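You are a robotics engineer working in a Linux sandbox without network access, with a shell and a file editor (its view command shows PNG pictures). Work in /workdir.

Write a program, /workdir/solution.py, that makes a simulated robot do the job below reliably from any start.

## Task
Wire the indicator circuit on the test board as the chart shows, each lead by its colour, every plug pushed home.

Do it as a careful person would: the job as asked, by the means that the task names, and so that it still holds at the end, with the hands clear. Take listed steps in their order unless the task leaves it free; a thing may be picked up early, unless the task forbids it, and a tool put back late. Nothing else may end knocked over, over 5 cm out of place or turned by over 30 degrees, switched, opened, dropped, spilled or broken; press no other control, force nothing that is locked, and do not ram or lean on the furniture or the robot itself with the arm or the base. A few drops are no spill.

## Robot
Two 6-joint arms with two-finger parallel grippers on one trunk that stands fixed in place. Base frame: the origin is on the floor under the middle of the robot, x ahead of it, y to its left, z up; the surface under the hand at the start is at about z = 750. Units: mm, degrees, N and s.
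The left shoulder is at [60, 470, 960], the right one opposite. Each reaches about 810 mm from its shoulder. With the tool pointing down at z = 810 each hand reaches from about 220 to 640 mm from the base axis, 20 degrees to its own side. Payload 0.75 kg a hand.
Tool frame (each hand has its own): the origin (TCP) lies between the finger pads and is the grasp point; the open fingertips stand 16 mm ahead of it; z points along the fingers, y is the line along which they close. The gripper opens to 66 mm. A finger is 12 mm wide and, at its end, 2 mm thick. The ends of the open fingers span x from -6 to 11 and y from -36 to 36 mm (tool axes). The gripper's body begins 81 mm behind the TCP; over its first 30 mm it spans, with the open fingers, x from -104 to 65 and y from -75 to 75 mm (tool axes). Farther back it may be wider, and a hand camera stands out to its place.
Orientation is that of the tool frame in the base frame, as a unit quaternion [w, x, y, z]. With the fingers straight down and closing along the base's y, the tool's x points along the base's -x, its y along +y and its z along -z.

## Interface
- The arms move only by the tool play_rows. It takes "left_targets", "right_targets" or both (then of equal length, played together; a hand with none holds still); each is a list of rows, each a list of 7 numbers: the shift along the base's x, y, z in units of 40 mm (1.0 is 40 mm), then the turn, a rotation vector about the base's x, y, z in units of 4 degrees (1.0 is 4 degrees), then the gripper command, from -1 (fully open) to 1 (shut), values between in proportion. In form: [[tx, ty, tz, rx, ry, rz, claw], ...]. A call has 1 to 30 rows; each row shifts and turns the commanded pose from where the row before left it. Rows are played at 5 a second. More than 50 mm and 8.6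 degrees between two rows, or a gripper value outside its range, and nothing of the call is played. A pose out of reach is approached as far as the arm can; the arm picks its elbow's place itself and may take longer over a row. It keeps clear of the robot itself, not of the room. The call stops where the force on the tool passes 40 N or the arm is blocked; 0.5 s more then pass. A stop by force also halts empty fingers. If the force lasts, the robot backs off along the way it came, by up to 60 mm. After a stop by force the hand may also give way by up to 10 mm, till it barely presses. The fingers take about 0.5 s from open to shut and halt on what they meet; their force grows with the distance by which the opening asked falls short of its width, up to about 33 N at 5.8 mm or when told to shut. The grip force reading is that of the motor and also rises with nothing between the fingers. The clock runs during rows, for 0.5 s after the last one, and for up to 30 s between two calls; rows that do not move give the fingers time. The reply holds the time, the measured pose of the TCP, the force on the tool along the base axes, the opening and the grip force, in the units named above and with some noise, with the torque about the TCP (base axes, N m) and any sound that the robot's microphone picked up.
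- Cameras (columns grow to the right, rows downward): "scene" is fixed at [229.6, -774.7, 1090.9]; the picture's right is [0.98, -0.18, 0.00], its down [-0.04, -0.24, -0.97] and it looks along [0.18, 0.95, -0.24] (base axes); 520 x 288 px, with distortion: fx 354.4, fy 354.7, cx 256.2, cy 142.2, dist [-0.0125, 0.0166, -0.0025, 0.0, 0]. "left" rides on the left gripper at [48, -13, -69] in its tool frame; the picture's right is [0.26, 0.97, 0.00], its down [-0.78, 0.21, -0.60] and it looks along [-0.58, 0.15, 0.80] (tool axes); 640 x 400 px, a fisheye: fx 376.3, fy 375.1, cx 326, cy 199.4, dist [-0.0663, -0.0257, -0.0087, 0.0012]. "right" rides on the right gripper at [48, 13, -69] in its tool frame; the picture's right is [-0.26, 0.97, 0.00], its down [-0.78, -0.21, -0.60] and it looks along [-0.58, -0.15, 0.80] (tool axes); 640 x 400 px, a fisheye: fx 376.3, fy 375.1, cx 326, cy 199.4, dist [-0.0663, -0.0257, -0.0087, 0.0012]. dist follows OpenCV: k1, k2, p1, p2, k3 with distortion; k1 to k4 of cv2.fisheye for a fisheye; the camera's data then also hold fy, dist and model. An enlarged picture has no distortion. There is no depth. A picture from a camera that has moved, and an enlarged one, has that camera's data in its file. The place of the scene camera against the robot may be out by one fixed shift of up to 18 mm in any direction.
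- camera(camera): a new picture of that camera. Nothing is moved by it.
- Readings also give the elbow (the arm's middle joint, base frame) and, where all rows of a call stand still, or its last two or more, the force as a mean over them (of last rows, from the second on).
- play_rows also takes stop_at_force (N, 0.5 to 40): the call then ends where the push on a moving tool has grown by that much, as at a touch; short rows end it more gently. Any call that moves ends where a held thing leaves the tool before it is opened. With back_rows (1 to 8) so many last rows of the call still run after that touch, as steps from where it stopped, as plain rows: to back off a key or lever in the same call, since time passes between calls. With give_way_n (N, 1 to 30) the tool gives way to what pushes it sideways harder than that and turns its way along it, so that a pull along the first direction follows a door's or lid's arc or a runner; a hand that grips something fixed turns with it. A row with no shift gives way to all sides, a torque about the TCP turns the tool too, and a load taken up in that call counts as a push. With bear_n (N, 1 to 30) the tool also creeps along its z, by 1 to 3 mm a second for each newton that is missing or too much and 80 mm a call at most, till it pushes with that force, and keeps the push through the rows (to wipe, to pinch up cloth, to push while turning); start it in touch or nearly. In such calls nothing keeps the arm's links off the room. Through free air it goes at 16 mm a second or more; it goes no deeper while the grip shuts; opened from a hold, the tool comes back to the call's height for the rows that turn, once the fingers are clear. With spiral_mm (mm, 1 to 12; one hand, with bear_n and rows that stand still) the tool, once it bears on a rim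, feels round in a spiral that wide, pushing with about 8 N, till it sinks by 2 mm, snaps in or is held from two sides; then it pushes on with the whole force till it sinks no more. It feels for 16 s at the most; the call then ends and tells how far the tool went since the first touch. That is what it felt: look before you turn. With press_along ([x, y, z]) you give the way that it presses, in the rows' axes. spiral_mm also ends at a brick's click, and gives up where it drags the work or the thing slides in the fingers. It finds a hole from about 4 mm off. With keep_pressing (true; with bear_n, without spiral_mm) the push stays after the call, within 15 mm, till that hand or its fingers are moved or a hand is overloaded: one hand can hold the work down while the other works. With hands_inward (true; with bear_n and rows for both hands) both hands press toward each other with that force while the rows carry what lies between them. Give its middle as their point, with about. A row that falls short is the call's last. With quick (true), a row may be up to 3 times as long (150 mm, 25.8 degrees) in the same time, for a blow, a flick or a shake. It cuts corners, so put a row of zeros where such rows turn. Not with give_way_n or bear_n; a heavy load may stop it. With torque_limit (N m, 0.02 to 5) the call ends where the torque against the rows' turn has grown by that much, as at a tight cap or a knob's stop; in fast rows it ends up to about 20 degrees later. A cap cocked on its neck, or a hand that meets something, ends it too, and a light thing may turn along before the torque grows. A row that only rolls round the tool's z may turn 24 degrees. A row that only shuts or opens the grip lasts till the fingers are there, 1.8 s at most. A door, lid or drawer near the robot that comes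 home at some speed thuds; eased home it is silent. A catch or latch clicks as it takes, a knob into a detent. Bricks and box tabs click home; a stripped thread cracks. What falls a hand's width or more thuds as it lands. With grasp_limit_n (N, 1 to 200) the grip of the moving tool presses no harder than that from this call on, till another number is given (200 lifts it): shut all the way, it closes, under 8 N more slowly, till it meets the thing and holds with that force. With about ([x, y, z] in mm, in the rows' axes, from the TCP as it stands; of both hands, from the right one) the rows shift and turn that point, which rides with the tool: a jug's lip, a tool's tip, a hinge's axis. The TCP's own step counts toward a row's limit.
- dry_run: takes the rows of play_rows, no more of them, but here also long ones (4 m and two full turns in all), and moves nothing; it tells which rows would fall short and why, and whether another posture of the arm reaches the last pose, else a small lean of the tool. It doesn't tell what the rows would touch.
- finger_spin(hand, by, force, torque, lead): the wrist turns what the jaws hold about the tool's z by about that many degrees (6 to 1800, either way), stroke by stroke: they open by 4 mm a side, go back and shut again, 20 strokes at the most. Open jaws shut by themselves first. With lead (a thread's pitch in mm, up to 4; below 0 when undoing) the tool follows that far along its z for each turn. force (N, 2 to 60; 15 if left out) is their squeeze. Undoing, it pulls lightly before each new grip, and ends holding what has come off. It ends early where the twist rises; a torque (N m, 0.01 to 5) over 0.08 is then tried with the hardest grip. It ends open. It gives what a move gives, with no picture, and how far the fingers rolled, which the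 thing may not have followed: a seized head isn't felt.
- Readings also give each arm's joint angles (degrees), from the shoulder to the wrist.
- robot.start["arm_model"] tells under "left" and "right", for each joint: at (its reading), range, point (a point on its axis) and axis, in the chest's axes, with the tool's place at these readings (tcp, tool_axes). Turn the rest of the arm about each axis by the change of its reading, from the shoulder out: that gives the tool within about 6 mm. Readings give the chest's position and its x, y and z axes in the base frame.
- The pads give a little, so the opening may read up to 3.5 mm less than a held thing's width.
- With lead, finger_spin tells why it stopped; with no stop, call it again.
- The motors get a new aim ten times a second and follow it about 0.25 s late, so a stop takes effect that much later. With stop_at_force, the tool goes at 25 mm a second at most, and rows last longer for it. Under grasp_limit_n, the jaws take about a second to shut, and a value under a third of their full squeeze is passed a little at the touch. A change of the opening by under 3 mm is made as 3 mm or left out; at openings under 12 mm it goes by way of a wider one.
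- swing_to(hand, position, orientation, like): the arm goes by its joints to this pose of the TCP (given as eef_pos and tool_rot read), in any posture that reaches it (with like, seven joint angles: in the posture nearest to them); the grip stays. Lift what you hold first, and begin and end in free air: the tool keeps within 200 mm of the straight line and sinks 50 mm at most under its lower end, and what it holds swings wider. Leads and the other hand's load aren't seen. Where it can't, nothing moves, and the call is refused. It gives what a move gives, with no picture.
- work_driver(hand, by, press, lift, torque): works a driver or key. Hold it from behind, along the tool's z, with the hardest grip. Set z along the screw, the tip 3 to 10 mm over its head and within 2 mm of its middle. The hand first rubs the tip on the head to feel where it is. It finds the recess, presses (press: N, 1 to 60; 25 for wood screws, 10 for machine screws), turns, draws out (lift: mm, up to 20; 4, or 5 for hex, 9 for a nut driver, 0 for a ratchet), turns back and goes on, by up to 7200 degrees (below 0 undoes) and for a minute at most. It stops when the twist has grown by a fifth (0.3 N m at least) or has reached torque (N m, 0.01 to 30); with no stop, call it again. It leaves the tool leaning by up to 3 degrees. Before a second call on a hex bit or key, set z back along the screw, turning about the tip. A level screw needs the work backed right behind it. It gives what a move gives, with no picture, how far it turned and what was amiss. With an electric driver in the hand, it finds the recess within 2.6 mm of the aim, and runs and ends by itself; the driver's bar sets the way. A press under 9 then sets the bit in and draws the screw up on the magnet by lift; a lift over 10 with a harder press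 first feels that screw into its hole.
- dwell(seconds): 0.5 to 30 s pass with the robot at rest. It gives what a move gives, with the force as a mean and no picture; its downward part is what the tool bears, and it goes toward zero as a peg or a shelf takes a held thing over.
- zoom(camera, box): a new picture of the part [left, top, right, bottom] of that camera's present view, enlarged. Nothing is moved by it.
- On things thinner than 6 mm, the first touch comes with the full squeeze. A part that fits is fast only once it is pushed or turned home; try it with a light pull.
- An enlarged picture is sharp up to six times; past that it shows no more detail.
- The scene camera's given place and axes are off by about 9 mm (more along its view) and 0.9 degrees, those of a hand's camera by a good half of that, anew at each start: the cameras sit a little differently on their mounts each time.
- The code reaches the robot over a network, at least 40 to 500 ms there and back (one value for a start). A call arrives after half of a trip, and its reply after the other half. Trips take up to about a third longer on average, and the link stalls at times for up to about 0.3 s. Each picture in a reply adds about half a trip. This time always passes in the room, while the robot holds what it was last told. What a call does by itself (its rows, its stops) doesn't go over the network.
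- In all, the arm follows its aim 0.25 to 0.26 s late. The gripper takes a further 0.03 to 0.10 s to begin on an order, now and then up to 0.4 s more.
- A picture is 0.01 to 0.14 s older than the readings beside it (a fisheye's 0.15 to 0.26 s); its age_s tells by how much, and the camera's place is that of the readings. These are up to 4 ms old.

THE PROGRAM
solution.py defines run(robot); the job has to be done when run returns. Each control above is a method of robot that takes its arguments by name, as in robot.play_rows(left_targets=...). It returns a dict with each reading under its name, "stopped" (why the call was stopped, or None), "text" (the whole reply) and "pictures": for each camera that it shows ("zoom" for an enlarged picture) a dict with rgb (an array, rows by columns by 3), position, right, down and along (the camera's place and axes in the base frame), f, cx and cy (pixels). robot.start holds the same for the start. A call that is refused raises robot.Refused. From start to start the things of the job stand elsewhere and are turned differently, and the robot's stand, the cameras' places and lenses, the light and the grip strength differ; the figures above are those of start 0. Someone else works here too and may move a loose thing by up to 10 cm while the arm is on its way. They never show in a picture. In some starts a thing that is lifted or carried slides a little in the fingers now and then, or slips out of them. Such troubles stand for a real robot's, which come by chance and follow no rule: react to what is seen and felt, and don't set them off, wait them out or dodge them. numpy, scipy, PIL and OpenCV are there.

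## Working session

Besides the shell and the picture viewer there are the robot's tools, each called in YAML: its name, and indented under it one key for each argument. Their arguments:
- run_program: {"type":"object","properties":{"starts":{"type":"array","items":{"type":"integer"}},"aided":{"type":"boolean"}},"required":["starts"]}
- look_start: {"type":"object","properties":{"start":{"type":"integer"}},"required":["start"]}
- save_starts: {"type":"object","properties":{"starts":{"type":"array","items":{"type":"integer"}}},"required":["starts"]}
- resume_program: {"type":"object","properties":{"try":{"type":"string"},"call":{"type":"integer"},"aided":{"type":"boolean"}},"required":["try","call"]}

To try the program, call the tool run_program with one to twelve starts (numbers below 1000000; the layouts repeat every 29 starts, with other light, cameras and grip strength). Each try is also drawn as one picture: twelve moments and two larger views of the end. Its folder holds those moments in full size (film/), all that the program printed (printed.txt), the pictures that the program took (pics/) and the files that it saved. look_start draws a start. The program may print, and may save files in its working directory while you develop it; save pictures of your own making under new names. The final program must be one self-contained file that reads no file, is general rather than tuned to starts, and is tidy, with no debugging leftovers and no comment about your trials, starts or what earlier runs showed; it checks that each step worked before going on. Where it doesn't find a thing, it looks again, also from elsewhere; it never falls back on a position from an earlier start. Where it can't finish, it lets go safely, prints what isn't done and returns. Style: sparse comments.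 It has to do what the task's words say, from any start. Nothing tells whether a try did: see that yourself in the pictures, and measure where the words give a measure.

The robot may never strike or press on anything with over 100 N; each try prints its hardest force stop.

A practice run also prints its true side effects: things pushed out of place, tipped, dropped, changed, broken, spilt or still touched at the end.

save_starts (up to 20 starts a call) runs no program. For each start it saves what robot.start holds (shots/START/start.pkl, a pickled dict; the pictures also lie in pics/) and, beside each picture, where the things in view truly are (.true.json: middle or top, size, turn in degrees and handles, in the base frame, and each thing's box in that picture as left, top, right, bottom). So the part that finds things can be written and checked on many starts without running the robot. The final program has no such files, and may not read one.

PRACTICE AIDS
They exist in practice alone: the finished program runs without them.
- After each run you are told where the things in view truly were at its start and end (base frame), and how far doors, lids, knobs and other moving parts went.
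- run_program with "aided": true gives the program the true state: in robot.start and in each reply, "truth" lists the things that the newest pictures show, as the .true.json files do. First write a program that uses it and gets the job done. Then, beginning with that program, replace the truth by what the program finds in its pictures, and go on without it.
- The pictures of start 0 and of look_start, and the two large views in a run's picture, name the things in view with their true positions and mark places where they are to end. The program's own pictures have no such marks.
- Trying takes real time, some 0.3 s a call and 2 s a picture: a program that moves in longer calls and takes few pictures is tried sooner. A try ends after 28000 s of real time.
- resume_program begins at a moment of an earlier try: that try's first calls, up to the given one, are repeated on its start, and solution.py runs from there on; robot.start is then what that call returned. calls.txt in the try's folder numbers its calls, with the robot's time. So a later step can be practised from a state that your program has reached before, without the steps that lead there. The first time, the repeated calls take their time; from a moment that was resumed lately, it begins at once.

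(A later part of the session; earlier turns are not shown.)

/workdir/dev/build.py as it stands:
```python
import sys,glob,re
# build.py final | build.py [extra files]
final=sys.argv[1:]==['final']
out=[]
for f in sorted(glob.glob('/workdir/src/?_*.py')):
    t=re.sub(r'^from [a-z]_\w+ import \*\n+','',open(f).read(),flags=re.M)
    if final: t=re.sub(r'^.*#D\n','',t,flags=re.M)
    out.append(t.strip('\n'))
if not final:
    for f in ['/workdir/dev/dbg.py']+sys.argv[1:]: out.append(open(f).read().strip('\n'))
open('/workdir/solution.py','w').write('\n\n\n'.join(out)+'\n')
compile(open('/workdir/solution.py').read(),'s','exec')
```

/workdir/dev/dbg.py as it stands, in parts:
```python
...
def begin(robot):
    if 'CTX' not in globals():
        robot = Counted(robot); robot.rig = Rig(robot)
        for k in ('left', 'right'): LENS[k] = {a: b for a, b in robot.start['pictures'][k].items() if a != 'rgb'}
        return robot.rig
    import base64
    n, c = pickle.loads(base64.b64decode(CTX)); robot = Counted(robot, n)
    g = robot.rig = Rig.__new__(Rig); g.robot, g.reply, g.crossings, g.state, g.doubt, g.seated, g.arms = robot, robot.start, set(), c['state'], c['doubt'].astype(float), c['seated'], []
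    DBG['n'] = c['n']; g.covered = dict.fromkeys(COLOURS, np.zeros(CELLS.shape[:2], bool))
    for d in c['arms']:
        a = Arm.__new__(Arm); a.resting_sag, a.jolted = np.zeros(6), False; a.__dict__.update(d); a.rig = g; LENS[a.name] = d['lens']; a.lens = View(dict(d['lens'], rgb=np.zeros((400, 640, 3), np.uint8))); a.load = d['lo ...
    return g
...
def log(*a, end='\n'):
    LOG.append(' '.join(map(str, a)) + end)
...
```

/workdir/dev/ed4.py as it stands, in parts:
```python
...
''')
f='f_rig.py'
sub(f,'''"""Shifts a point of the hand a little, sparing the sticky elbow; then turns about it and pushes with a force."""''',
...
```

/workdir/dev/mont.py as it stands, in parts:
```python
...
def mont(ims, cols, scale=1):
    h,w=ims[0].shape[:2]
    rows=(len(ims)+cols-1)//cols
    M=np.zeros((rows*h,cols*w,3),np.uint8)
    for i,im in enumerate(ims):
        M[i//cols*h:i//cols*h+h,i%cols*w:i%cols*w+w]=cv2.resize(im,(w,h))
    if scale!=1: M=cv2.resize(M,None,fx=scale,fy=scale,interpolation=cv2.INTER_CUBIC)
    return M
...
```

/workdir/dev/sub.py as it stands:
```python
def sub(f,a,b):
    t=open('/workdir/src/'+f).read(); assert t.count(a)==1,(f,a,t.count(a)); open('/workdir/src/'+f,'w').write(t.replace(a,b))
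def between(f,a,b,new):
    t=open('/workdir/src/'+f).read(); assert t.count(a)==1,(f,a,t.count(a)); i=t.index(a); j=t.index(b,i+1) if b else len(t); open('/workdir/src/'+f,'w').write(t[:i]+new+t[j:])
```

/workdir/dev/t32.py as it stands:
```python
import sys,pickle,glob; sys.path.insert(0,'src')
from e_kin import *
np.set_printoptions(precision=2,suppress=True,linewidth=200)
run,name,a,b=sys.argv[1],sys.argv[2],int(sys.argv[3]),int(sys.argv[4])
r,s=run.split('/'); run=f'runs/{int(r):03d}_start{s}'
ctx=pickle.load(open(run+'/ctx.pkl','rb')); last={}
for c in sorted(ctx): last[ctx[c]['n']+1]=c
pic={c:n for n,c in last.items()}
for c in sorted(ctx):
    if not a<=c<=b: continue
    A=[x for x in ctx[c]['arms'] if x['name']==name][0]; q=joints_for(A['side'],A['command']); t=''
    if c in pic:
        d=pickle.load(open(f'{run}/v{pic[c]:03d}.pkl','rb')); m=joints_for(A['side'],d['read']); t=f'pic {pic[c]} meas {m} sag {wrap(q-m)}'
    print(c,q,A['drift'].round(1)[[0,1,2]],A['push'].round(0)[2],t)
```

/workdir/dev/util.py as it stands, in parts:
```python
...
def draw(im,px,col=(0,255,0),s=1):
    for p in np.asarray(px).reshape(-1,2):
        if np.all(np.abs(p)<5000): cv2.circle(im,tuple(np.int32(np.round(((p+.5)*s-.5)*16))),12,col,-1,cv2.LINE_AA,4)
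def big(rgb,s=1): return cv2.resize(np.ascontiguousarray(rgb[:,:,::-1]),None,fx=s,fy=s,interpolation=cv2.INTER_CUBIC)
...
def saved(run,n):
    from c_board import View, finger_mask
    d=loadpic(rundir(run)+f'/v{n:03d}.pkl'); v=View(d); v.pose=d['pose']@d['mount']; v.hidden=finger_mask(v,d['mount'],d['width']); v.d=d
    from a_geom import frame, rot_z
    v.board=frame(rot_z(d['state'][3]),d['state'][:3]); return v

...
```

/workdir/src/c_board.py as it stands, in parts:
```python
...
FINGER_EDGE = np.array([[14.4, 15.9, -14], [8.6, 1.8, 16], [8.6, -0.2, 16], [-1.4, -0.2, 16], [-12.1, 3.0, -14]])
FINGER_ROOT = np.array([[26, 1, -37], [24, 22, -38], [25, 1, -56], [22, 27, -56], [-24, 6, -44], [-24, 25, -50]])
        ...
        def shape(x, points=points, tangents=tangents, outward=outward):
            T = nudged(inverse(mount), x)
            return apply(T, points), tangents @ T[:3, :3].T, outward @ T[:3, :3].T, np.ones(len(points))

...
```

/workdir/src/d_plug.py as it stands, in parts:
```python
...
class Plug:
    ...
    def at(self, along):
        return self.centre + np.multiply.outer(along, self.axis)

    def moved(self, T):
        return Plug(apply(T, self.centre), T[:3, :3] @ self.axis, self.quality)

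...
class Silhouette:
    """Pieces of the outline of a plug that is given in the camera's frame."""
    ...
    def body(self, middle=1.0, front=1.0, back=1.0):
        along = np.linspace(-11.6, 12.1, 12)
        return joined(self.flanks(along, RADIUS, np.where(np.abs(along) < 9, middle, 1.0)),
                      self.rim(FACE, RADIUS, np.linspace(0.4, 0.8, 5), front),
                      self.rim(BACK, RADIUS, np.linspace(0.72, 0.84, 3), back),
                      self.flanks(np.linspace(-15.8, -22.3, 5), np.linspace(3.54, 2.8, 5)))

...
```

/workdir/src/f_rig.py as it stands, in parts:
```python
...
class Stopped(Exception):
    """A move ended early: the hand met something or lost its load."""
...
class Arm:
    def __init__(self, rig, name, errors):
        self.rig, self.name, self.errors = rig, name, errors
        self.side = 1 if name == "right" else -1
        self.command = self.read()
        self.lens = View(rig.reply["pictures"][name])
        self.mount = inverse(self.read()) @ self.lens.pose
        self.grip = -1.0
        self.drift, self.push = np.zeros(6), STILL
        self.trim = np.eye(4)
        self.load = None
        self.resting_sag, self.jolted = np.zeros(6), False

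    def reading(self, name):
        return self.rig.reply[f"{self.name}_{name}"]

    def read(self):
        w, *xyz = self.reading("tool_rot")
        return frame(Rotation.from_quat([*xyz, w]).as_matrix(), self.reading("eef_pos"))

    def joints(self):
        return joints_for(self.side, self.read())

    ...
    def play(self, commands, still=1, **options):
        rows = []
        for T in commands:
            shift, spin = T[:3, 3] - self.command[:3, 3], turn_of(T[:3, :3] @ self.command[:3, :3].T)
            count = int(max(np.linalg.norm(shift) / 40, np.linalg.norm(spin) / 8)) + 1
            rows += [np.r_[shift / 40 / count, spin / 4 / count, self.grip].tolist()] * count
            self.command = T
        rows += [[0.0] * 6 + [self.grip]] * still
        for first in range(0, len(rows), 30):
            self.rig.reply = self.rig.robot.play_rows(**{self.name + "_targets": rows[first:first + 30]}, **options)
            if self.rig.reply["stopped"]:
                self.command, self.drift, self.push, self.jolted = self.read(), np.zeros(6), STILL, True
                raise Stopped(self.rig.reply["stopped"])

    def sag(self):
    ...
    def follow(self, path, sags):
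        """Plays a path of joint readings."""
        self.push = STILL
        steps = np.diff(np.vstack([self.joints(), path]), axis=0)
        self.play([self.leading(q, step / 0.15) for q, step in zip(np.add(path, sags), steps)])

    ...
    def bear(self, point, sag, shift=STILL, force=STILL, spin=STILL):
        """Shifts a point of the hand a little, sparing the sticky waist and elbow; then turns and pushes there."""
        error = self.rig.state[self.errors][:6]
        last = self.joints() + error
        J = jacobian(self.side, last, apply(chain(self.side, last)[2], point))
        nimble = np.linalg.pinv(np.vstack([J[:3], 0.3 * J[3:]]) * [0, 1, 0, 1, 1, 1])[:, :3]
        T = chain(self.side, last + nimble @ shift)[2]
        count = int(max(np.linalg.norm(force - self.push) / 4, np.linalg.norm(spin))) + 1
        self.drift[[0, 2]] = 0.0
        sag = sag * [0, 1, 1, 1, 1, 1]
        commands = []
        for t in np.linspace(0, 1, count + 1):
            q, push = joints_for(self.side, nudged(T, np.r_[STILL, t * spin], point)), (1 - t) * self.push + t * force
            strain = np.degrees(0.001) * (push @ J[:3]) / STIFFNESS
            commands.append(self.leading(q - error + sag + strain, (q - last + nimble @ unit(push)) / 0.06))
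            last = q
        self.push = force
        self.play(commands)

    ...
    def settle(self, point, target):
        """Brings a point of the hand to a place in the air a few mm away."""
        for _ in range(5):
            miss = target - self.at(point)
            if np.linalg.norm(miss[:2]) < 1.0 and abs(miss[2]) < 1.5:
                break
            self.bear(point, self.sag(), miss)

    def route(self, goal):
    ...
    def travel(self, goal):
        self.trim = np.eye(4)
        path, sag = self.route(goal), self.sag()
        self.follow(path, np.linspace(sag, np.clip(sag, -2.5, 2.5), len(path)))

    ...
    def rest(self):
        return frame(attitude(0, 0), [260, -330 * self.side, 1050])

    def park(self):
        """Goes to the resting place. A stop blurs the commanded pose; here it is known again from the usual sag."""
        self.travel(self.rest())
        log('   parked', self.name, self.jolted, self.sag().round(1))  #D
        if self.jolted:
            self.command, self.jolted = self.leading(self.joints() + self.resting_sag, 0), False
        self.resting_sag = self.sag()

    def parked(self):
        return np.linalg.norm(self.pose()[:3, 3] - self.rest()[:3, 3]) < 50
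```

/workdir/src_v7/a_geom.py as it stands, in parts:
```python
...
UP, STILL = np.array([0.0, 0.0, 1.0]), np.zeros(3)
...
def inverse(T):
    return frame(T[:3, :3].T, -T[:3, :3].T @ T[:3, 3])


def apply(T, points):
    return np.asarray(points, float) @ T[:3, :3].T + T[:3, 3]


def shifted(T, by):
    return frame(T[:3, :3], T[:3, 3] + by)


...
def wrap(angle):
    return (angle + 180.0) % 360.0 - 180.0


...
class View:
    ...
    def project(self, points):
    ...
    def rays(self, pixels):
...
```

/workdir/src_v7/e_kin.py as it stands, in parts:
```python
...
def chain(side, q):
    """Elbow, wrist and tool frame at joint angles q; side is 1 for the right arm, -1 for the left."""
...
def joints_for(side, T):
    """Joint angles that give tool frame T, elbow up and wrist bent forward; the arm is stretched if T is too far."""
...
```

View /workdir/view/a.png

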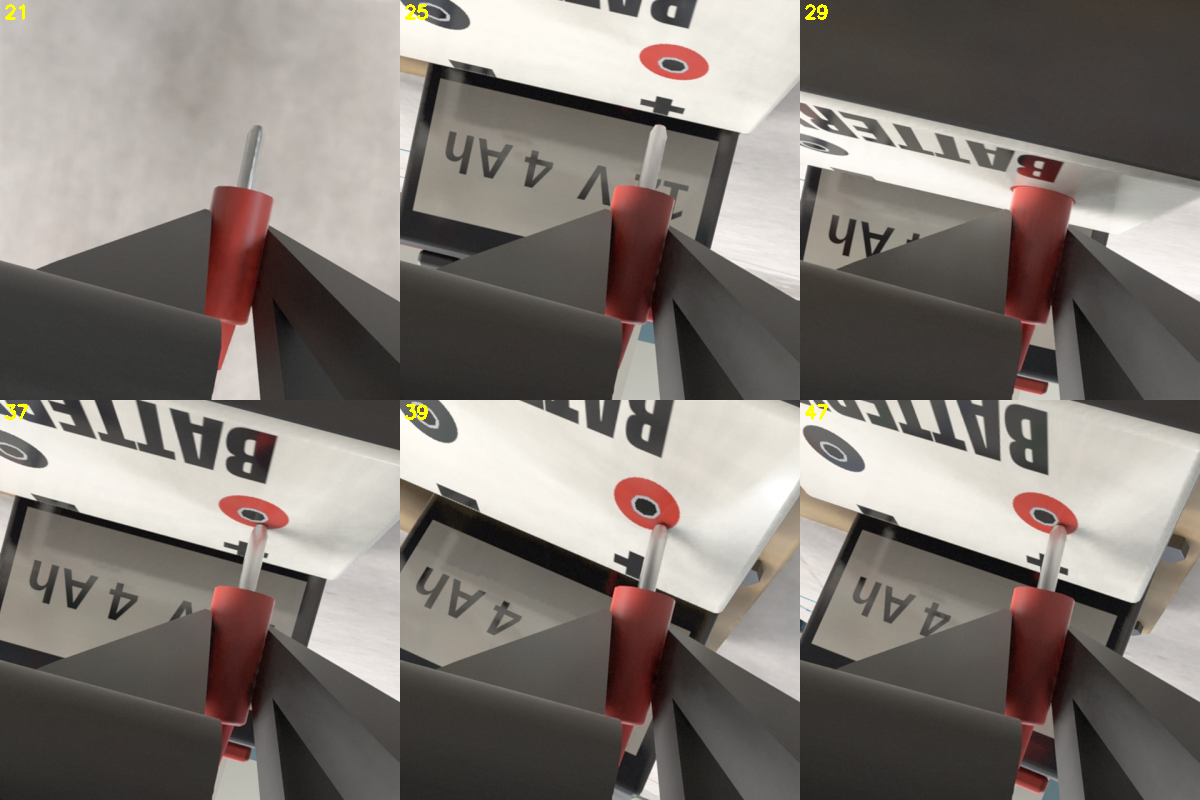

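```bash
cd /workdir && awk '/^== green \[314. 206. 753/,/not properly/' runs/044_start127/log.txt | cut -c1-190 | head -70; python3 dev/t32.py 44/127 left 713 730; echo; awk '/^== yellow \[268/,/stopped in row/' runs/044_start127/log.txt | cut -c1-190 | tail -32;  grep -A3 'lift out green left' runs/044_start127/log.txt | cut -c1-200; python3 dev/t32.py 44/119 left 208 219
```

```text
== green [314. 206. 753.] -179 3 left 0.7 711
seen 153 [312.83 204.92 754.64] [-1.   -0.02  0.02] 0.82 None
close 154 [313.72 205.65 756.45] [-1.   -0.02  0.  ] 0.96
close 155 [313.37 205.36 755.86] [-1.   -0.02  0.01] 0.9
close 156 [313.43 205.61 755.14] [-1.   -0.04  0.02] 0.9
grasp Grasp(cost=0.591715976331361, lean=38, skew=10)
!! lost command [ 0.   4.6 -0.6  0.8 -1.5 -2.8] [31. 42. 95. 25. 77. 26.] 725
touch [11.3  9.2  7.3  7.3 21.8] [7.9, -4.1, -5.1]
down [ 0.84  2.57 17.8 ]
load? 157 0.0 [ 7.3 -1.4 38.5] 0.07
load? 158 0.0 [ 7.2 -1.1 37.1] 0.07
!! green a green plug is not properly in the fingers 730
713 [27.1  38.45 91.35 26.   85.01 26.44] [-1.  1. -1.] 0.0 pic 153 meas [27.66 34.8  91.26 24.71 86.65 29.6 ] sag [-0.56  3.65  0.09  1.28 -1.64 -3.17]
715 [27.1  38.45 91.35 26.   85.01 26.44] [-1.  1. -1.] 0.0 
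716 [30.46 42.3  96.56 26.57 78.49 24.82] [1. 1. 1.] 0.0 pic 154 meas [30.48 37.95 96.78 25.35 80.1  27.82] sag [-0.02  4.35 -0.22  1.23 -1.61 -3.  ]
718 [30.46 42.3  96.56 26.57 78.49 24.82] [1. 1. 1.] 0.0 
719 [30.69 44.58 94.14 26.5  77.65 24.34] [ 1.  1. -1.] 0.0 pic 155 meas [30.79 40.25 95.08 25.3  79.33 27.62] sag [-0.1   4.34 -0.94  1.2  -1.68 -3.28]
721 [30.79 45.8  94.56 26.64 76.66 23.8 ] [0. 1. 0.] 0.0 pic 156 meas [30.79 41.45 95.15 25.34 78.21 26.86] sag [-0.    4.35 -0.59  1.3  -1.55 -3.05]
723 [30.79 46.04 94.56 26.67 76.37 23.7 ] [0. 1. 0.] 0.0 
724 [30.79 46.25 94.56 26.5  76.06 23.63] [-0.  1.  0.] 0.0 
725 [30.92 46.49 94.56 26.21 75.91 23.58] [0. 1. 0.] 0.0 
726 [30.89 42.64 95.19 25.16 77.21 26.22] [0. 1. 0.] 0.0 
727 [30.89 42.64 95.19 25.16 77.21 26.22] [0. 1. 0.] 0.0 
728 [30.98 38.14 95.5  24.83 81.1  27.83] [ 0.  -1.   0.3] 0.0 pic 157 meas [31.15 35.56 95.65 23.74 82.82 30.62] sag [-0.16  2.59 -0.15  1.1  -1.72 -2.79]

== yellow [268. 224. 752.] 92 5 left 1.6 843
seen 183 [266.29 224.95 751.53] [-0.01  1.   -0.07] 1.0 None
close 184 [266.98 224.3  754.85] [ 0.    0.99 -0.12] 0.94
close 185 [266.15 223.96 755.97] [-0.01  1.    0.  ] 1.0
close 186 [266.09 223.71 755.93] [-0.01  1.    0.  ] 0.98
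grasp Grasp(cost=0.0, lean=38, skew=0)
touch [11.4 10.2  7.8  7.   7.   7.1] [1.6, -2.8, 14.0]
down [3.02 2.02 3.06]
held 187 10.7 [-1.3 -3.6 33.2] 0.97 866
189 c870 tip [-66.2  27.4   1. ] mid [-65.1  26.7] load [ 1.7  0.2 14. ] 57.5 0.81 298/399 None
   free [-1.2 -3.1 32.3] 0.85 kept [-1.2 -3.  32.5] 0.87
191 c873 tip [0.1 1.1 7.2] mid [0.1 1.2] load [ 1.7  0.3 14. ] 57.5 0.87 227/264 None
   dab [ 0.  -0.2  3.1] [-0.3  0.4 -2.1] [-0.9  0.8 -3.5] [-1.2  1.1 -4.4]
   press [0. 0.] 10 gap 8.4 [-1.4  1.4] [-0.2  0.3  0.4] [-1.7, 1.9, 10.2] 
   press [0. 0.] 14 gap 8.5 [-1.4  1.7] [-0.4  0.1  0.2] [6.3, -8.1, 15.0] 
   press [2. 0.] 15 gap 8.0 [-2.1  2.3] [0.6 1.8 0.1] [-0.8, 1.0, 16.3] 
   press [-2.  0.] 16 gap 8.0 [-1.6  1.8] [-1.5 -1.3  0.4] [14.0, -16.3, 14.6] 
   press [0. 2.] 17 gap 7.6 [-1.9  2. ] [-2.2  1.4  0.4] [0.4, -3.4, 17.5] 
   press [ 0. -2.] 18 gap 7.6 [-2.4  2.9] [ 1.1 -0.8  0.1] [2.9, 0.3, 21.4] 
   press [4. 1.] 19 gap 7.3 [-2.5  2.7] [0.4 4.4 0.3] [-0.6, -0.2, 19.2] 
   press [-4. -1.] 19 gap 5.6 [-2.9  3.5] [-1.5 -4.1  0.8] [18.6, -20.7, 14.2] 
   press [-4. -1.] 14 gap 4.9 [-3.4  3.3] [-1.8 -3.5  0.1] [18.3, -19.1, 10.3] 
   press [-2. -1.] 15 gap 4.8 [-3.8  3.6] [-0.7 -1.7  0.1] [2.3, -0.3, 17.2] 
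   press [-6. -1.] 16 gap 4.0 [-4.2  4. ] [-2.8 -5.   0.1] [19.4, -19.6, 12.4] 
   press [-6. -1.] 14 gap 3.5 [-4.2  4.1] [-2.4 -5.2 -0.3] [7.5, -4.8, 13.7] 
   press [-4. -1.] 15 gap 3.3 [-4.9  4.8] [-1.5 -3.3  0. ] [2.3, 0.8, 16.6] 
!! yellow stopped in row 6 (left hand): the force on the tool passed its limit at 40 N (the readings are from after the stop); the commanded pose is now the measured one 893
== lift out green left [367. -67. 756.] [375. 283. 756.] 2.1 815
!! green stopped in row 13 (left hand): the force on the tool passed its limit at 40 N (the readings are from after the stop); the commanded pose is now the measured one 817
== put down green left [ 326. -146.  756.] -88 4.3 820
touch [16.1 15.5 10.7 10.5 10.5 10.5] [-1.8, 8.3, 6.8]
208 [ 55.94  61.19  47.56 -19.57 103.22 -27.01] [-0.9 -1.   1. ] 0.0 pic 60 meas [ 55.68  62.24  47.88 -18.34 103.6  -27.99] sag [ 0.26 -1.05 -0.32 -1.23 -0.38  0.98]
210 [ 55.94  61.19  47.56 -19.57 103.22 -27.01] [-0.9 -1.   1. ] 0.0 
211 [ 55.79  62.82  48.   -19.72 101.45 -26.92] [-1.  1.  1.] 0.0 pic 61 meas [ 55.62  61.98  48.99 -18.59 101.84 -27.43] sag [ 0.17  0.84 -0.98 -1.13 -0.39  0.5 ]
213 [ 55.62  64.09  47.58 -19.8  100.31 -26.55] [-0.  1. -0.] 0.0 
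214 [ 55.52  64.61  47.58 -19.37 100.21 -26.35] [0. 1. 0.] 0.0 
215 [ 55.54  65.12  47.58 -19.06 100.19 -26.12] [ 0.  1. -0.] 0.0 
216 [ 55.5   65.61  47.58 -18.77 100.16 -25.91] [ 0.  1. -0.] 0.0 
217 [ 55.48  66.15  47.58 -18.75 100.41 -25.73] [0. 1. 0.] 0.0 pic 62 meas [ 55.5   63.15  48.34 -18.49 101.46 -26.55] sag [-0.02  3.   -0.75 -0.25 -1.05  0.82]
219 [ 55.5   66.41  47.58 -19.1  100.36 -25.69] [0. 1. 0.] 0.0 
```

```bash
cd /workdir && cat > dev/x40.py <<'EOF'
def run(robot):
    rig = begin(robot); robot = rig.robot
    def centre(arm, T):
        q0 = joints_for(arm.side, T); out = []
        for s in (1, -1):
            arm.play([chain(arm.side, q0 + 4 * s)[2]], 2); arm.play([chain(arm.side, q0 + s * k)[2] for k in (3, 2, 1, .5, 0)], 2)
            out.append(wrap(q0 - arm.joints()))
        return np.mean(out, 0).round(2), ((out[1] - out[0]) / 2).round(2)
    def swing(arm, T):
        x, y, z, w = Rotation.from_matrix(T[:3, :3]).as_quat(); t = rig.reply['t']
        rig.reply = robot.swing_to(hand=arm.name, position=T[:3, 3].tolist(), orientation=[w, x, y, z], like=list(arm.reading('joint angles')))
        arm.command = T
        print('  swing', round(rig.reply['t'] - t, 1), rig.reply['stopped'], wrap(joints_for(arm.side, T) - arm.joints()))
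    for arm in rig.arms:
        arm.park(); T = arm.rest()
        print(arm.name, 'initial', *centre(arm, T))
        swing(arm, T); print('  swung', *centre(arm, T))
        if arm.name == 'right': print(rig.reply['text'][:50])
        for d in ([60, 60, 30], [40, -60, -40]):
            try: arm.play([shifted(T, np.array(d, float))], 1, stop_at_force=1.0)
            except Stopped as e: print('  stop')
            arm.play([T]); print('  stopped', *centre(arm, T))
            swing(arm, T); print('  swung', *centre(arm, T))
EOF
python3 dev/build.py dev/x40.py
```

```text
(no output)
```

run_program:
  starts: [144,127]
  aided: true

```text
start 144: the program ran to its end; ended at 102 s after 64 calls; force stops 0; side effects: none; picture: runs/045_start144/film.png
truly, at the start (base frame, mm): red lead middle [411.0, 0.0, 753.0]; red plug middle [443.0, 176.0, 756.0], turned -2.0 degrees; red plug middle [390.0, -177.0, 756.0], turned -7.0 degrees; yellow lead middle [422.0, -101.0, 753.0]; yellow plug middle [457.0, 73.0, 756.0], turned -8.0 degrees; yellow plug middle [361.0, -269.0, 756.0], turned -18.0 degrees; blue lead middle [425.0, -98.0, 754.0]; blue plug middle [387.0, 79.0, 756.0], turned -179.0 degrees; blue plug middle [435.0, -278.0, 756.0], turned -174.0 degrees; green lead middle [334.0, -50.0, 753.0]; green plug middle [318.0, 129.0, 756.0], turned 9.0 degrees; green plug middle [320.0, -229.0, 756.0], turned -7.0 degrees
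truly, at the end (base frame, mm): red lead middle [411.0, 0.0, 753.0]; red plug middle [443.0, 176.0, 756.0], turned -2.0 degrees; red plug middle [390.0, -177.0, 756.0], turned -7.0 degrees; yellow lead middle [422.0, -101.0, 753.0]; yellow plug middle [457.0, 73.0, 756.0], turned -8.0 degrees; yellow plug middle [361.0, -269.0, 756.0], turned -18.0 degrees; blue lead middle [425.0, -98.0, 754.0]; blue plug middle [387.0, 79.0, 756.0], turned -179.0 degrees; blue plug middle [435.0, -278.0, 756.0], turned -174.0 degrees; green lead middle [334.0, -50.0, 753.0]; green plug middle [318.0, 129.0, 756.0], turned 9.0 degrees; green plug middle [320.0, -229.0, 756.0], turned -7.0 degrees
truly, parts that move: rear wheel turns from 0 (shut) to 360 (open) degrees: 0 at the start, 0 to 0 on the way, 0 at the end
right initial [ 0.19  0.41  0.24 -0.03 -0.28 -0.04] [0.4  0.3  0.44 0.05 0.13 0.29]
  swing 0.8 None [ 0.45 -0.03 -0.15 -0.04 -0.08 -0.01]
  swung [-0.   -0.44 -0.49 -0.    0.03 -0.  ] [ 0.14  0.34  0.34  0.32  0.28 -0.22]
t: 17.4
left_eef_pos: [285.7, 43.9, 1075.8]
left_t
  stop
  stopped [ 0.09  0.13 -0.32 -0.34  0.01  0.56] [0.44 0.34 0.41 0.03 0.2  0.32]
  swing 0.8 None [ 0.61 -0.02 -0.22 -0.29  0.01  0.27]
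  swung [ 0.14 -0.43 -0.54 -0.02  0.15  0.09] [0.34 0.26 0.48 0.12 0.03 0.28]
  stop
  stopped [ 0.11  0.1   0.18  0.05 -0.1   0.05] [0.38 0.43 0.31 0.1  0.1  0.2 ]
  swing 0.8 None [ 0.39  0.17 -0.25 -0.09  0.15  0.17]
  swung [-0.04 -0.52 -0.51  0.26 -0.    0.06] [0.34 0.4  0.37 0.09 0.15 0.11]
left initial [ 0.47  0.81  0.57 -0.58 -0.91  0.42] [0.29 0.39 0.32 0.03 0.03 0.23]
  swing 0.8 None [ 0.46  0.02 -0.17 -0.32  0.09  0.47]
  swung [ 0.24 -0.44 -0.53  0.01 -0.02  0.24] [0.11 0.33 0.35 0.27 0.11 0.09]
  stop
  stopped [-0.25 -0.33 -0.18 -0.17 -0.22 -0.47] [0.21 0.41 0.3  0.21 0.27 0.2 ]
  swing 0.8 None [ 0.   -0.08 -0.22  0.03  0.14 -0.23]
  swung [ 0.11 -0.35 -0.58 -0.01  0.03 -0.12] [0.33 0.5  0.27 0.08 0.23 0.33]
  stop
  stopped [-0.04  0.13  0.06 -0.07 -0.29  0.19] [0.18 0.37 0.31 0.11 0.08 0.17]
  swing 0.8 None [ 0.12 -0.01 -0.13  0.03 -0.02  0.35]
  swung [-0.08 -0.56 -0.44  0.07 -0.1  -0.14] [0.16 0.33 0.21 0.08 0.18 0.09]

start 127: the program ran to its end; ended at 131 s after 64 calls; force stops 0; side effects: none; picture: runs/045_start127/film.png
truly, at the start (base frame, mm): red lead middle [459.0, 13.0, 754.0]; red plug middle [454.0, 192.0, 756.0], turned 6.0 degrees; red plug middle [450.0, -165.0, 756.0], turned -6.0 degrees; yellow lead middle [280.0, 51.0, 753.0]; yellow plug middle [259.0, 230.0, 756.0], turned 9.0 degrees; yellow plug middle [272.0, -128.0, 756.0], turned -6.0 degrees; blue lead middle [432.0, 71.0, 753.0]; blue plug middle [415.0, 250.0, 756.0], turned 8.0 degrees; blue plug middle [420.0, -108.0, 756.0], turned -8.0 degrees; green lead middle [330.0, -8.0, 753.0]; green plug middle [314.0, 171.0, 756.0], turned 10.0 degrees; green plug middle [318.0, -187.0, 756.0], turned -6.0 degrees
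truly, at the end (base frame, mm): red lead middle [459.0, 13.0, 754.0]; red plug middle [454.0, 192.0, 756.0], turned 6.0 degrees; red plug middle [450.0, -165.0, 756.0], turned -6.0 degrees; yellow lead middle [280.0, 51.0, 753.0]; yellow plug middle [259.0, 230.0, 756.0], turned 9.0 degrees; yellow plug middle [272.0, -128.0, 756.0], turned -6.0 degrees; blue lead middle [432.0, 71.0, 753.0]; blue plug middle [415.0, 250.0, 756.0], turned 8.0 degrees; blue plug middle [420.0, -108.0, 756.0], turned -8.0 degrees; green lead middle [330.0, -8.0, 753.0]; green plug middle [314.0, 171.0, 756.0], turned 10.0 degrees; green plug middle [318.0, -187.0, 756.0], turned -6.0 degrees
right initial [ 0.44  0.63  0.24 -0.59 -0.6   0.23] [0.21 0.29 0.58 0.13 0.02 0.21]
  swing 1.2 None [ 0.34  0.03 -0.19 -0.22  0.04  0.12]
  swung [-0.11 -0.41 -0.68  0.1   0.04 -0.34] [0.3  0.27 0.5  0.03 0.05 0.18]
t: 22.9
left_eef_pos: [367.7, 199.1, 1038.1]
left_
  stop
  stopped [-0.43  0.28 -0.3  -0.05  0.05 -0.15] [ 0.28  0.52  0.43  0.14 -0.06  0.22]
  swing 1.3 None [-0.1   0.08 -0.23 -0.13 -0.03  0.13]
  swung [-0.08 -0.49 -0.57 -0.   -0.13 -0.13] [0.16 0.45 0.27 0.28 0.27 0.2 ]
  stop
  stopped [-0.53  0.05  0.34  0.21 -0.2  -0.59] [0.32 0.28 0.54 0.17 0.11 0.26]
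  swing 1.2 None [-0.15  0.   -0.14  0.09  0.07 -0.27]
  swung [-0.07 -0.52 -0.65 -0.02  0.05 -0.24] [0.19 0.56 0.13 0.04 0.26 0.24]
left initial [ 0.18  0.33  0.41 -0.26 -0.49 -0.04] [0.44 0.36 0.37 0.11 0.24 0.44]
  swing 1.2 None [ 0.4   0.04 -0.11 -0.04 -0.18  0.17]
  swung [ 0.06 -0.42 -0.65 -0.01  0.16  0.01] [0.24 0.25 0.37 0.04 0.13 0.52]
  stop
  stopped [-0.07 -0.18 -0.12 -0.02 -0.32 -0.3 ] [0.48 0.42 0.38 0.03 0.23 0.48]
  swing 1.2 None [ 0.27  0.01 -0.16 -0.07  0.06  0.05]
  swung [-0.1  -0.52 -0.53 -0.02 -0.07 -0.21] [0.41 0.34 0.41 0.05 0.21 0.52]
  stop
  stopped [ 0.    0.18 -0.22 -0.04 -0.5   0.01] [ 0.52  0.53  0.23 -0.05  0.25  0.64]
  swing 1.3 None [ 0.3  -0.19 -0.04 -0.01 -0.19  0.41]
  swung [-0.05 -0.4  -0.55 -0.03 -0.08 -0.11] [0.14 0.42 0.32 0.06 0.13 0.19]
```

```bash
cd /workdir && python3 - <<'EOF'
import sys; sys.path.insert(0,'dev')
from sub import *
sub('f_rig.py',"""        self.resting_sag, self.jolted = np.zeros(6), False
""","""        self.waist, self.anchored = None, False
""")
sub('f_rig.py',"""                self.command, self.drift, self.push, self.jolted = self.read(), np.zeros(6), STILL, True
                raise Stopped(self.rig.reply["stopped"])
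""","""                self.halt()

    def halt(self):
        self.command, self.drift, self.push = self.read(), np.zeros(6), STILL
        self.waist, self.anchored = None, False
        raise Stopped(self.rig.reply["stopped"])

    def anchor(self):
        \"\"\"Rows are relative to the commanded pose, which a stop blurs; a swing on the spot sets it exactly.\"\"\"
        robot = self.rig.robot
        with suppress(robot.Refused):
            T = self.read()
            self.rig.reply = robot.swing_to(hand=self.name, position=self.reading("eef_pos"),
                                            orientation=self.reading("tool_rot"), like=self.reading("joint angles"))
            if self.rig.reply["stopped"]:
                self.halt()
            self.command, self.drift, self.anchored = T, np.zeros(6), True
        if not self.anchored: log('!! not anchored', self.rig.robot.n)  #D
""")
sub('f_rig.py',"""        self.push = STILL
        steps =""","""        self.push, self.waist = STILL, None
        steps =""")
sub('f_rig.py',"""        self.drift[[0, 2]] = 0.0
        sag = sag * [0, 1, 1, 1, 1, 1]
""","""        waist = self.joints()[0] if self.waist is None else self.waist
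        sag = np.r_[waist - self.joints()[0], sag[1:]]
        self.waist, self.drift[[0, 2]] = None if spin.any() else waist, 0.0
""")
sub('f_rig.py',"""        self.trim = np.eye(4)
        path, sag""","""        if not self.anchored:
            self.anchor()
        self.trim = np.eye(4)
        path, sag""")
between('f_rig.py',"    def park(self):","    def parked(self):","""    def park(self):
        self.travel(self.rest())
        log('   parked', self.name, self.anchored, self.sag().round(1))  #D

""")
sub('f_rig.py',"""        for _ in range(5):
            miss = target - self.at(point)
            if np.linalg.norm(miss[:2]) < 1.0 and abs(miss[2]) < 1.5:
                break
            self.bear(point, self.sag(), miss)
""","""        for downward in (1, 1, 0.3, 0, 0):
            miss = target - self.at(point)
            miss[2] *= downward if miss[2] < 0 else 1
            if np.linalg.norm(miss[:2]) < 1.0 and abs(miss[2]) < 1.5:
                break
            self.bear(point, self.sag(), miss)
""")
t=open('dev/dbg.py').read().replace("a.resting_sag, a.jolted = np.zeros(6), False","a.waist, a.anchored = None, True"); open('dev/dbg.py','w').write(t)
EOF
python3 - <<'EOF'
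import pickle
d=pickle.load(open('/workdir/shots/0/start.pkl','rb')) if __import__('os').path.exists('/workdir/shots/0/start.pkl') else None
print({k:type(v) for k,v in d.items()})
EOF
cat > dev/t33.py <<'EOF'
from util import *
from d_plug import *
ims=[]
for spec in sys.argv[1:]:
    run,n=spec.rsplit('/',1); v=saved(run,int(n)); d=v.d
    im=big(np.uint8((v.rgb/255.)**.6*255)); mount=d['mount']
    side=np.sign(mount[1,3])
    corners=np.concatenate([FINGER_EDGE,FINGER_ROOT])+[0,d['width']/2,0]
    px=v.project(apply(inverse(mount),corners*[1,side,1]))
    cv2.polylines(im,[cv2.convexHull(px.astype(np.int32))],True,(0,255,255),1)
    for i,p in enumerate(px): cv2.putText(im,str(i),tuple(np.int32(np.clip(p,-999,2000))),0,.5,(255,255,0),1)
    pl=Plug(*d['load']).moved(inverse(mount)); draw(im,v.project(Silhouette(pl).body()[0]))
    print(spec,mount[:3,3],d['width'],im.shape); h,w=im.shape[:2]
    ims.append(cv2.resize(im[int(h*.3):,int(w*.3):],(500,500)))
cv2.imwrite('/workdir/view/a.png',mont(ims,3))
EOF
cd dev; python3 t33.py 44/144/25 44/127/56 44/116/25 44/127/27 44/128/25 44/143/60
```

```text
{'stopped': <class 'NoneType'>, 'text': <class 'str'>, 't': <class 'float'>, 'left_eef_pos': <class 'list'>, 'left_tool_rot': <class 'list'>, 'left_ft_force': <class 'list'>, 'left_ft_torque': <class 'list'>, 'left_gripper_width': <class 'float'>, 'left_gripper_force': <class 'float'>, 'left_joint angles': <class 'list'>, 'left_elbow': <class 'list'>, 'right_eef_pos': <class 'list'>, 'right_tool_rot': <class 'list'>, 'right_ft_force': <class 'list'>, 'right_ft_torque': <class 'list'>, 'right_gripper_width': <class 'float'>, 'right_gripper_force': <class 'float'>, 'right_joint angles': <class 'list'>, 'right_elbow': <class 'list'>, 'chest position': <class 'list'>, 'chest axes':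 <class 'list'>, 'pictures': <class 'dict'>, 'arm_model': <class 'dict'>}
44/144/25 [ 46.6  -20.32 -73.69] 11.3 (640, 640, 3)
44/127/56 [ 51.12  -9.56 -73.58] 11.0 (640, 640, 3)
44/116/25 [ 37.61 -11.04 -59.91] 10.7 (640, 640, 3)
44/127/27 [ 52.2    5.69 -69.27] 11.0 (640, 640, 3)
44/128/25 [ 48.95 -13.32 -71.2 ] 10.9 (640, 640, 3)
44/143/60 [ 45.64 -15.95 -65.12] 10.8 (640, 640, 3)
```

View /workdir/view/a.png

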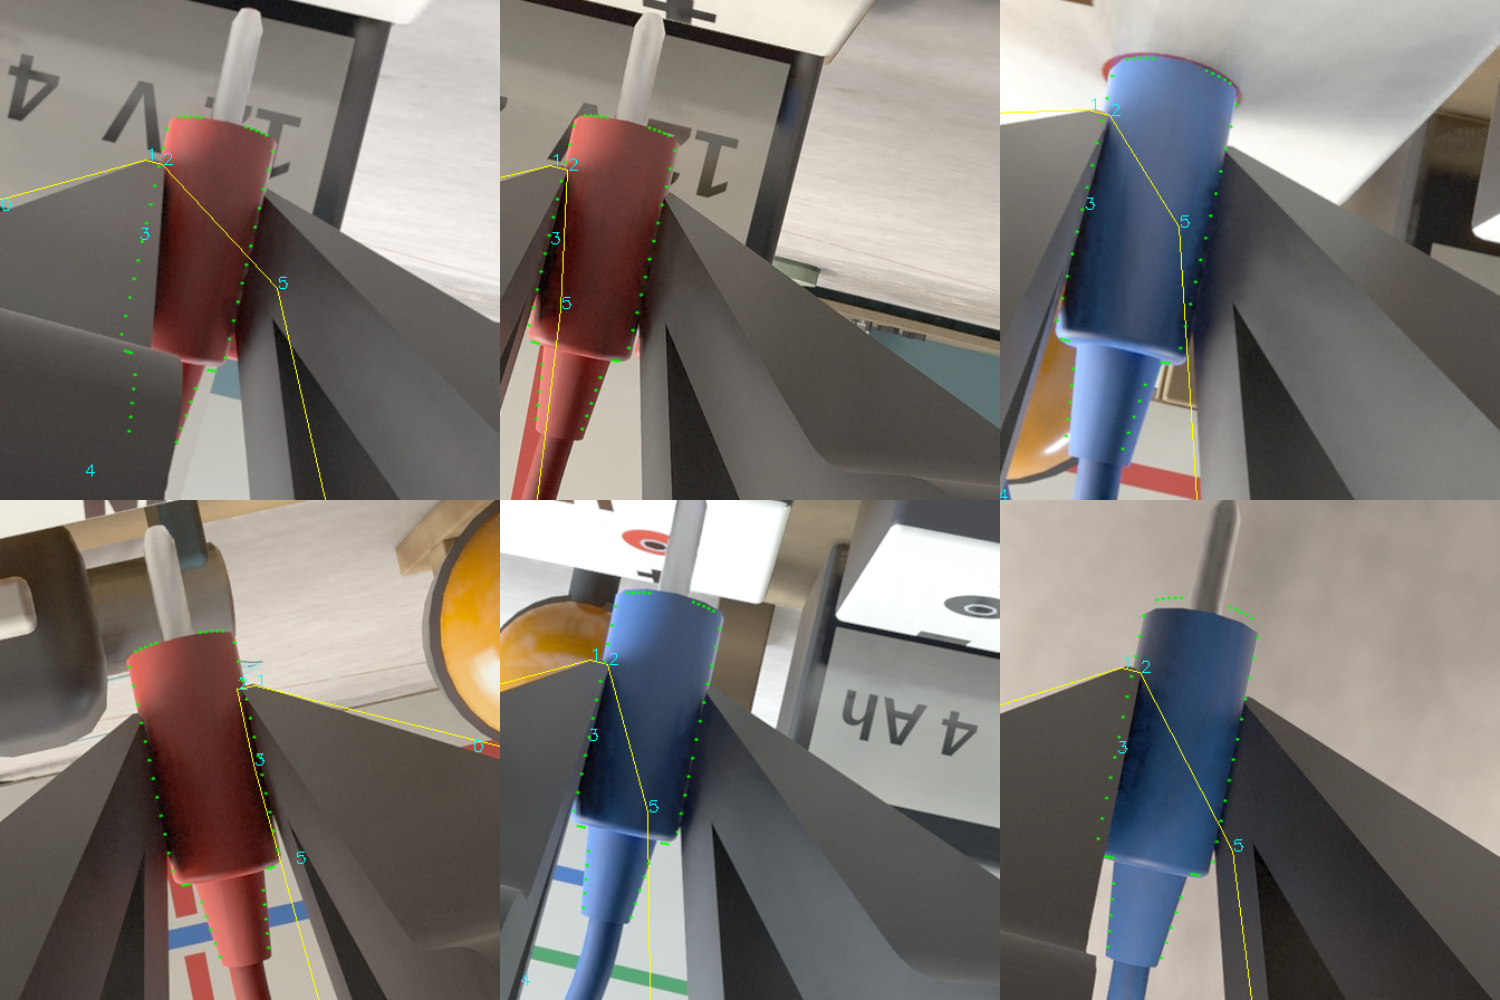

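```bash
cd /workdir/dev && cat > t34.py <<'EOF'
from util import *
from d_plug import *
obs=[('44/144',25,(180,362)),('44/143',60,(85,455))]
A=np.zeros((3,3)); b=np.zeros(3)
for run,n,p in obs:
    v=saved(run,n); m=v.d['mount']; r=m[:3,:3]@v.rays(192+np.array(p,float)*448/500); o=m[:3,3]+[0,v.d['width']/2,0]
    P=np.eye(3)-np.outer(r,r); A+=P; b+=P@o; print(o,r)
x=np.linalg.solve(A,b); print(x)
EOF
python3 t34.py; python3 - <<'EOF'
t=open('/workdir/dev/t33.py').read()
t=t.replace("corners=np.concatenate([FINGER_EDGE,FINGER_ROOT])+","corners=np.concatenate([FINGER_EDGE,[[14.4,3,-14],[18.8,5.4,-37],[24,22,-38],[-24,6,-44]]])+")
open('/workdir/dev/t33.py','w').write(t)
EOF
python3 t33.py 44/144/25 44/127/56 44/116/25 44/127/27 44/128/25 44/143/60
```

```text
[ 46.6  -14.67 -73.69] [-0.57  0.22  0.79]
[ 45.64 -10.55 -65.12] [-0.69  0.13  0.72]
[ 25.98  -6.81 -44.83]
44/144/25 [ 46.6  -20.32 -73.69] 11.3 (640, 640, 3)
44/127/56 [ 51.12  -9.56 -73.58] 11.0 (640, 640, 3)
44/116/25 [ 37.61 -11.04 -59.91] 10.7 (640, 640, 3)
44/127/27 [ 52.2    5.69 -69.27] 11.0 (640, 640, 3)
44/128/25 [ 48.95 -13.32 -71.2 ] 10.9 (640, 640, 3)
44/143/60 [ 45.64 -15.95 -65.12] 10.8 (640, 640, 3)
```

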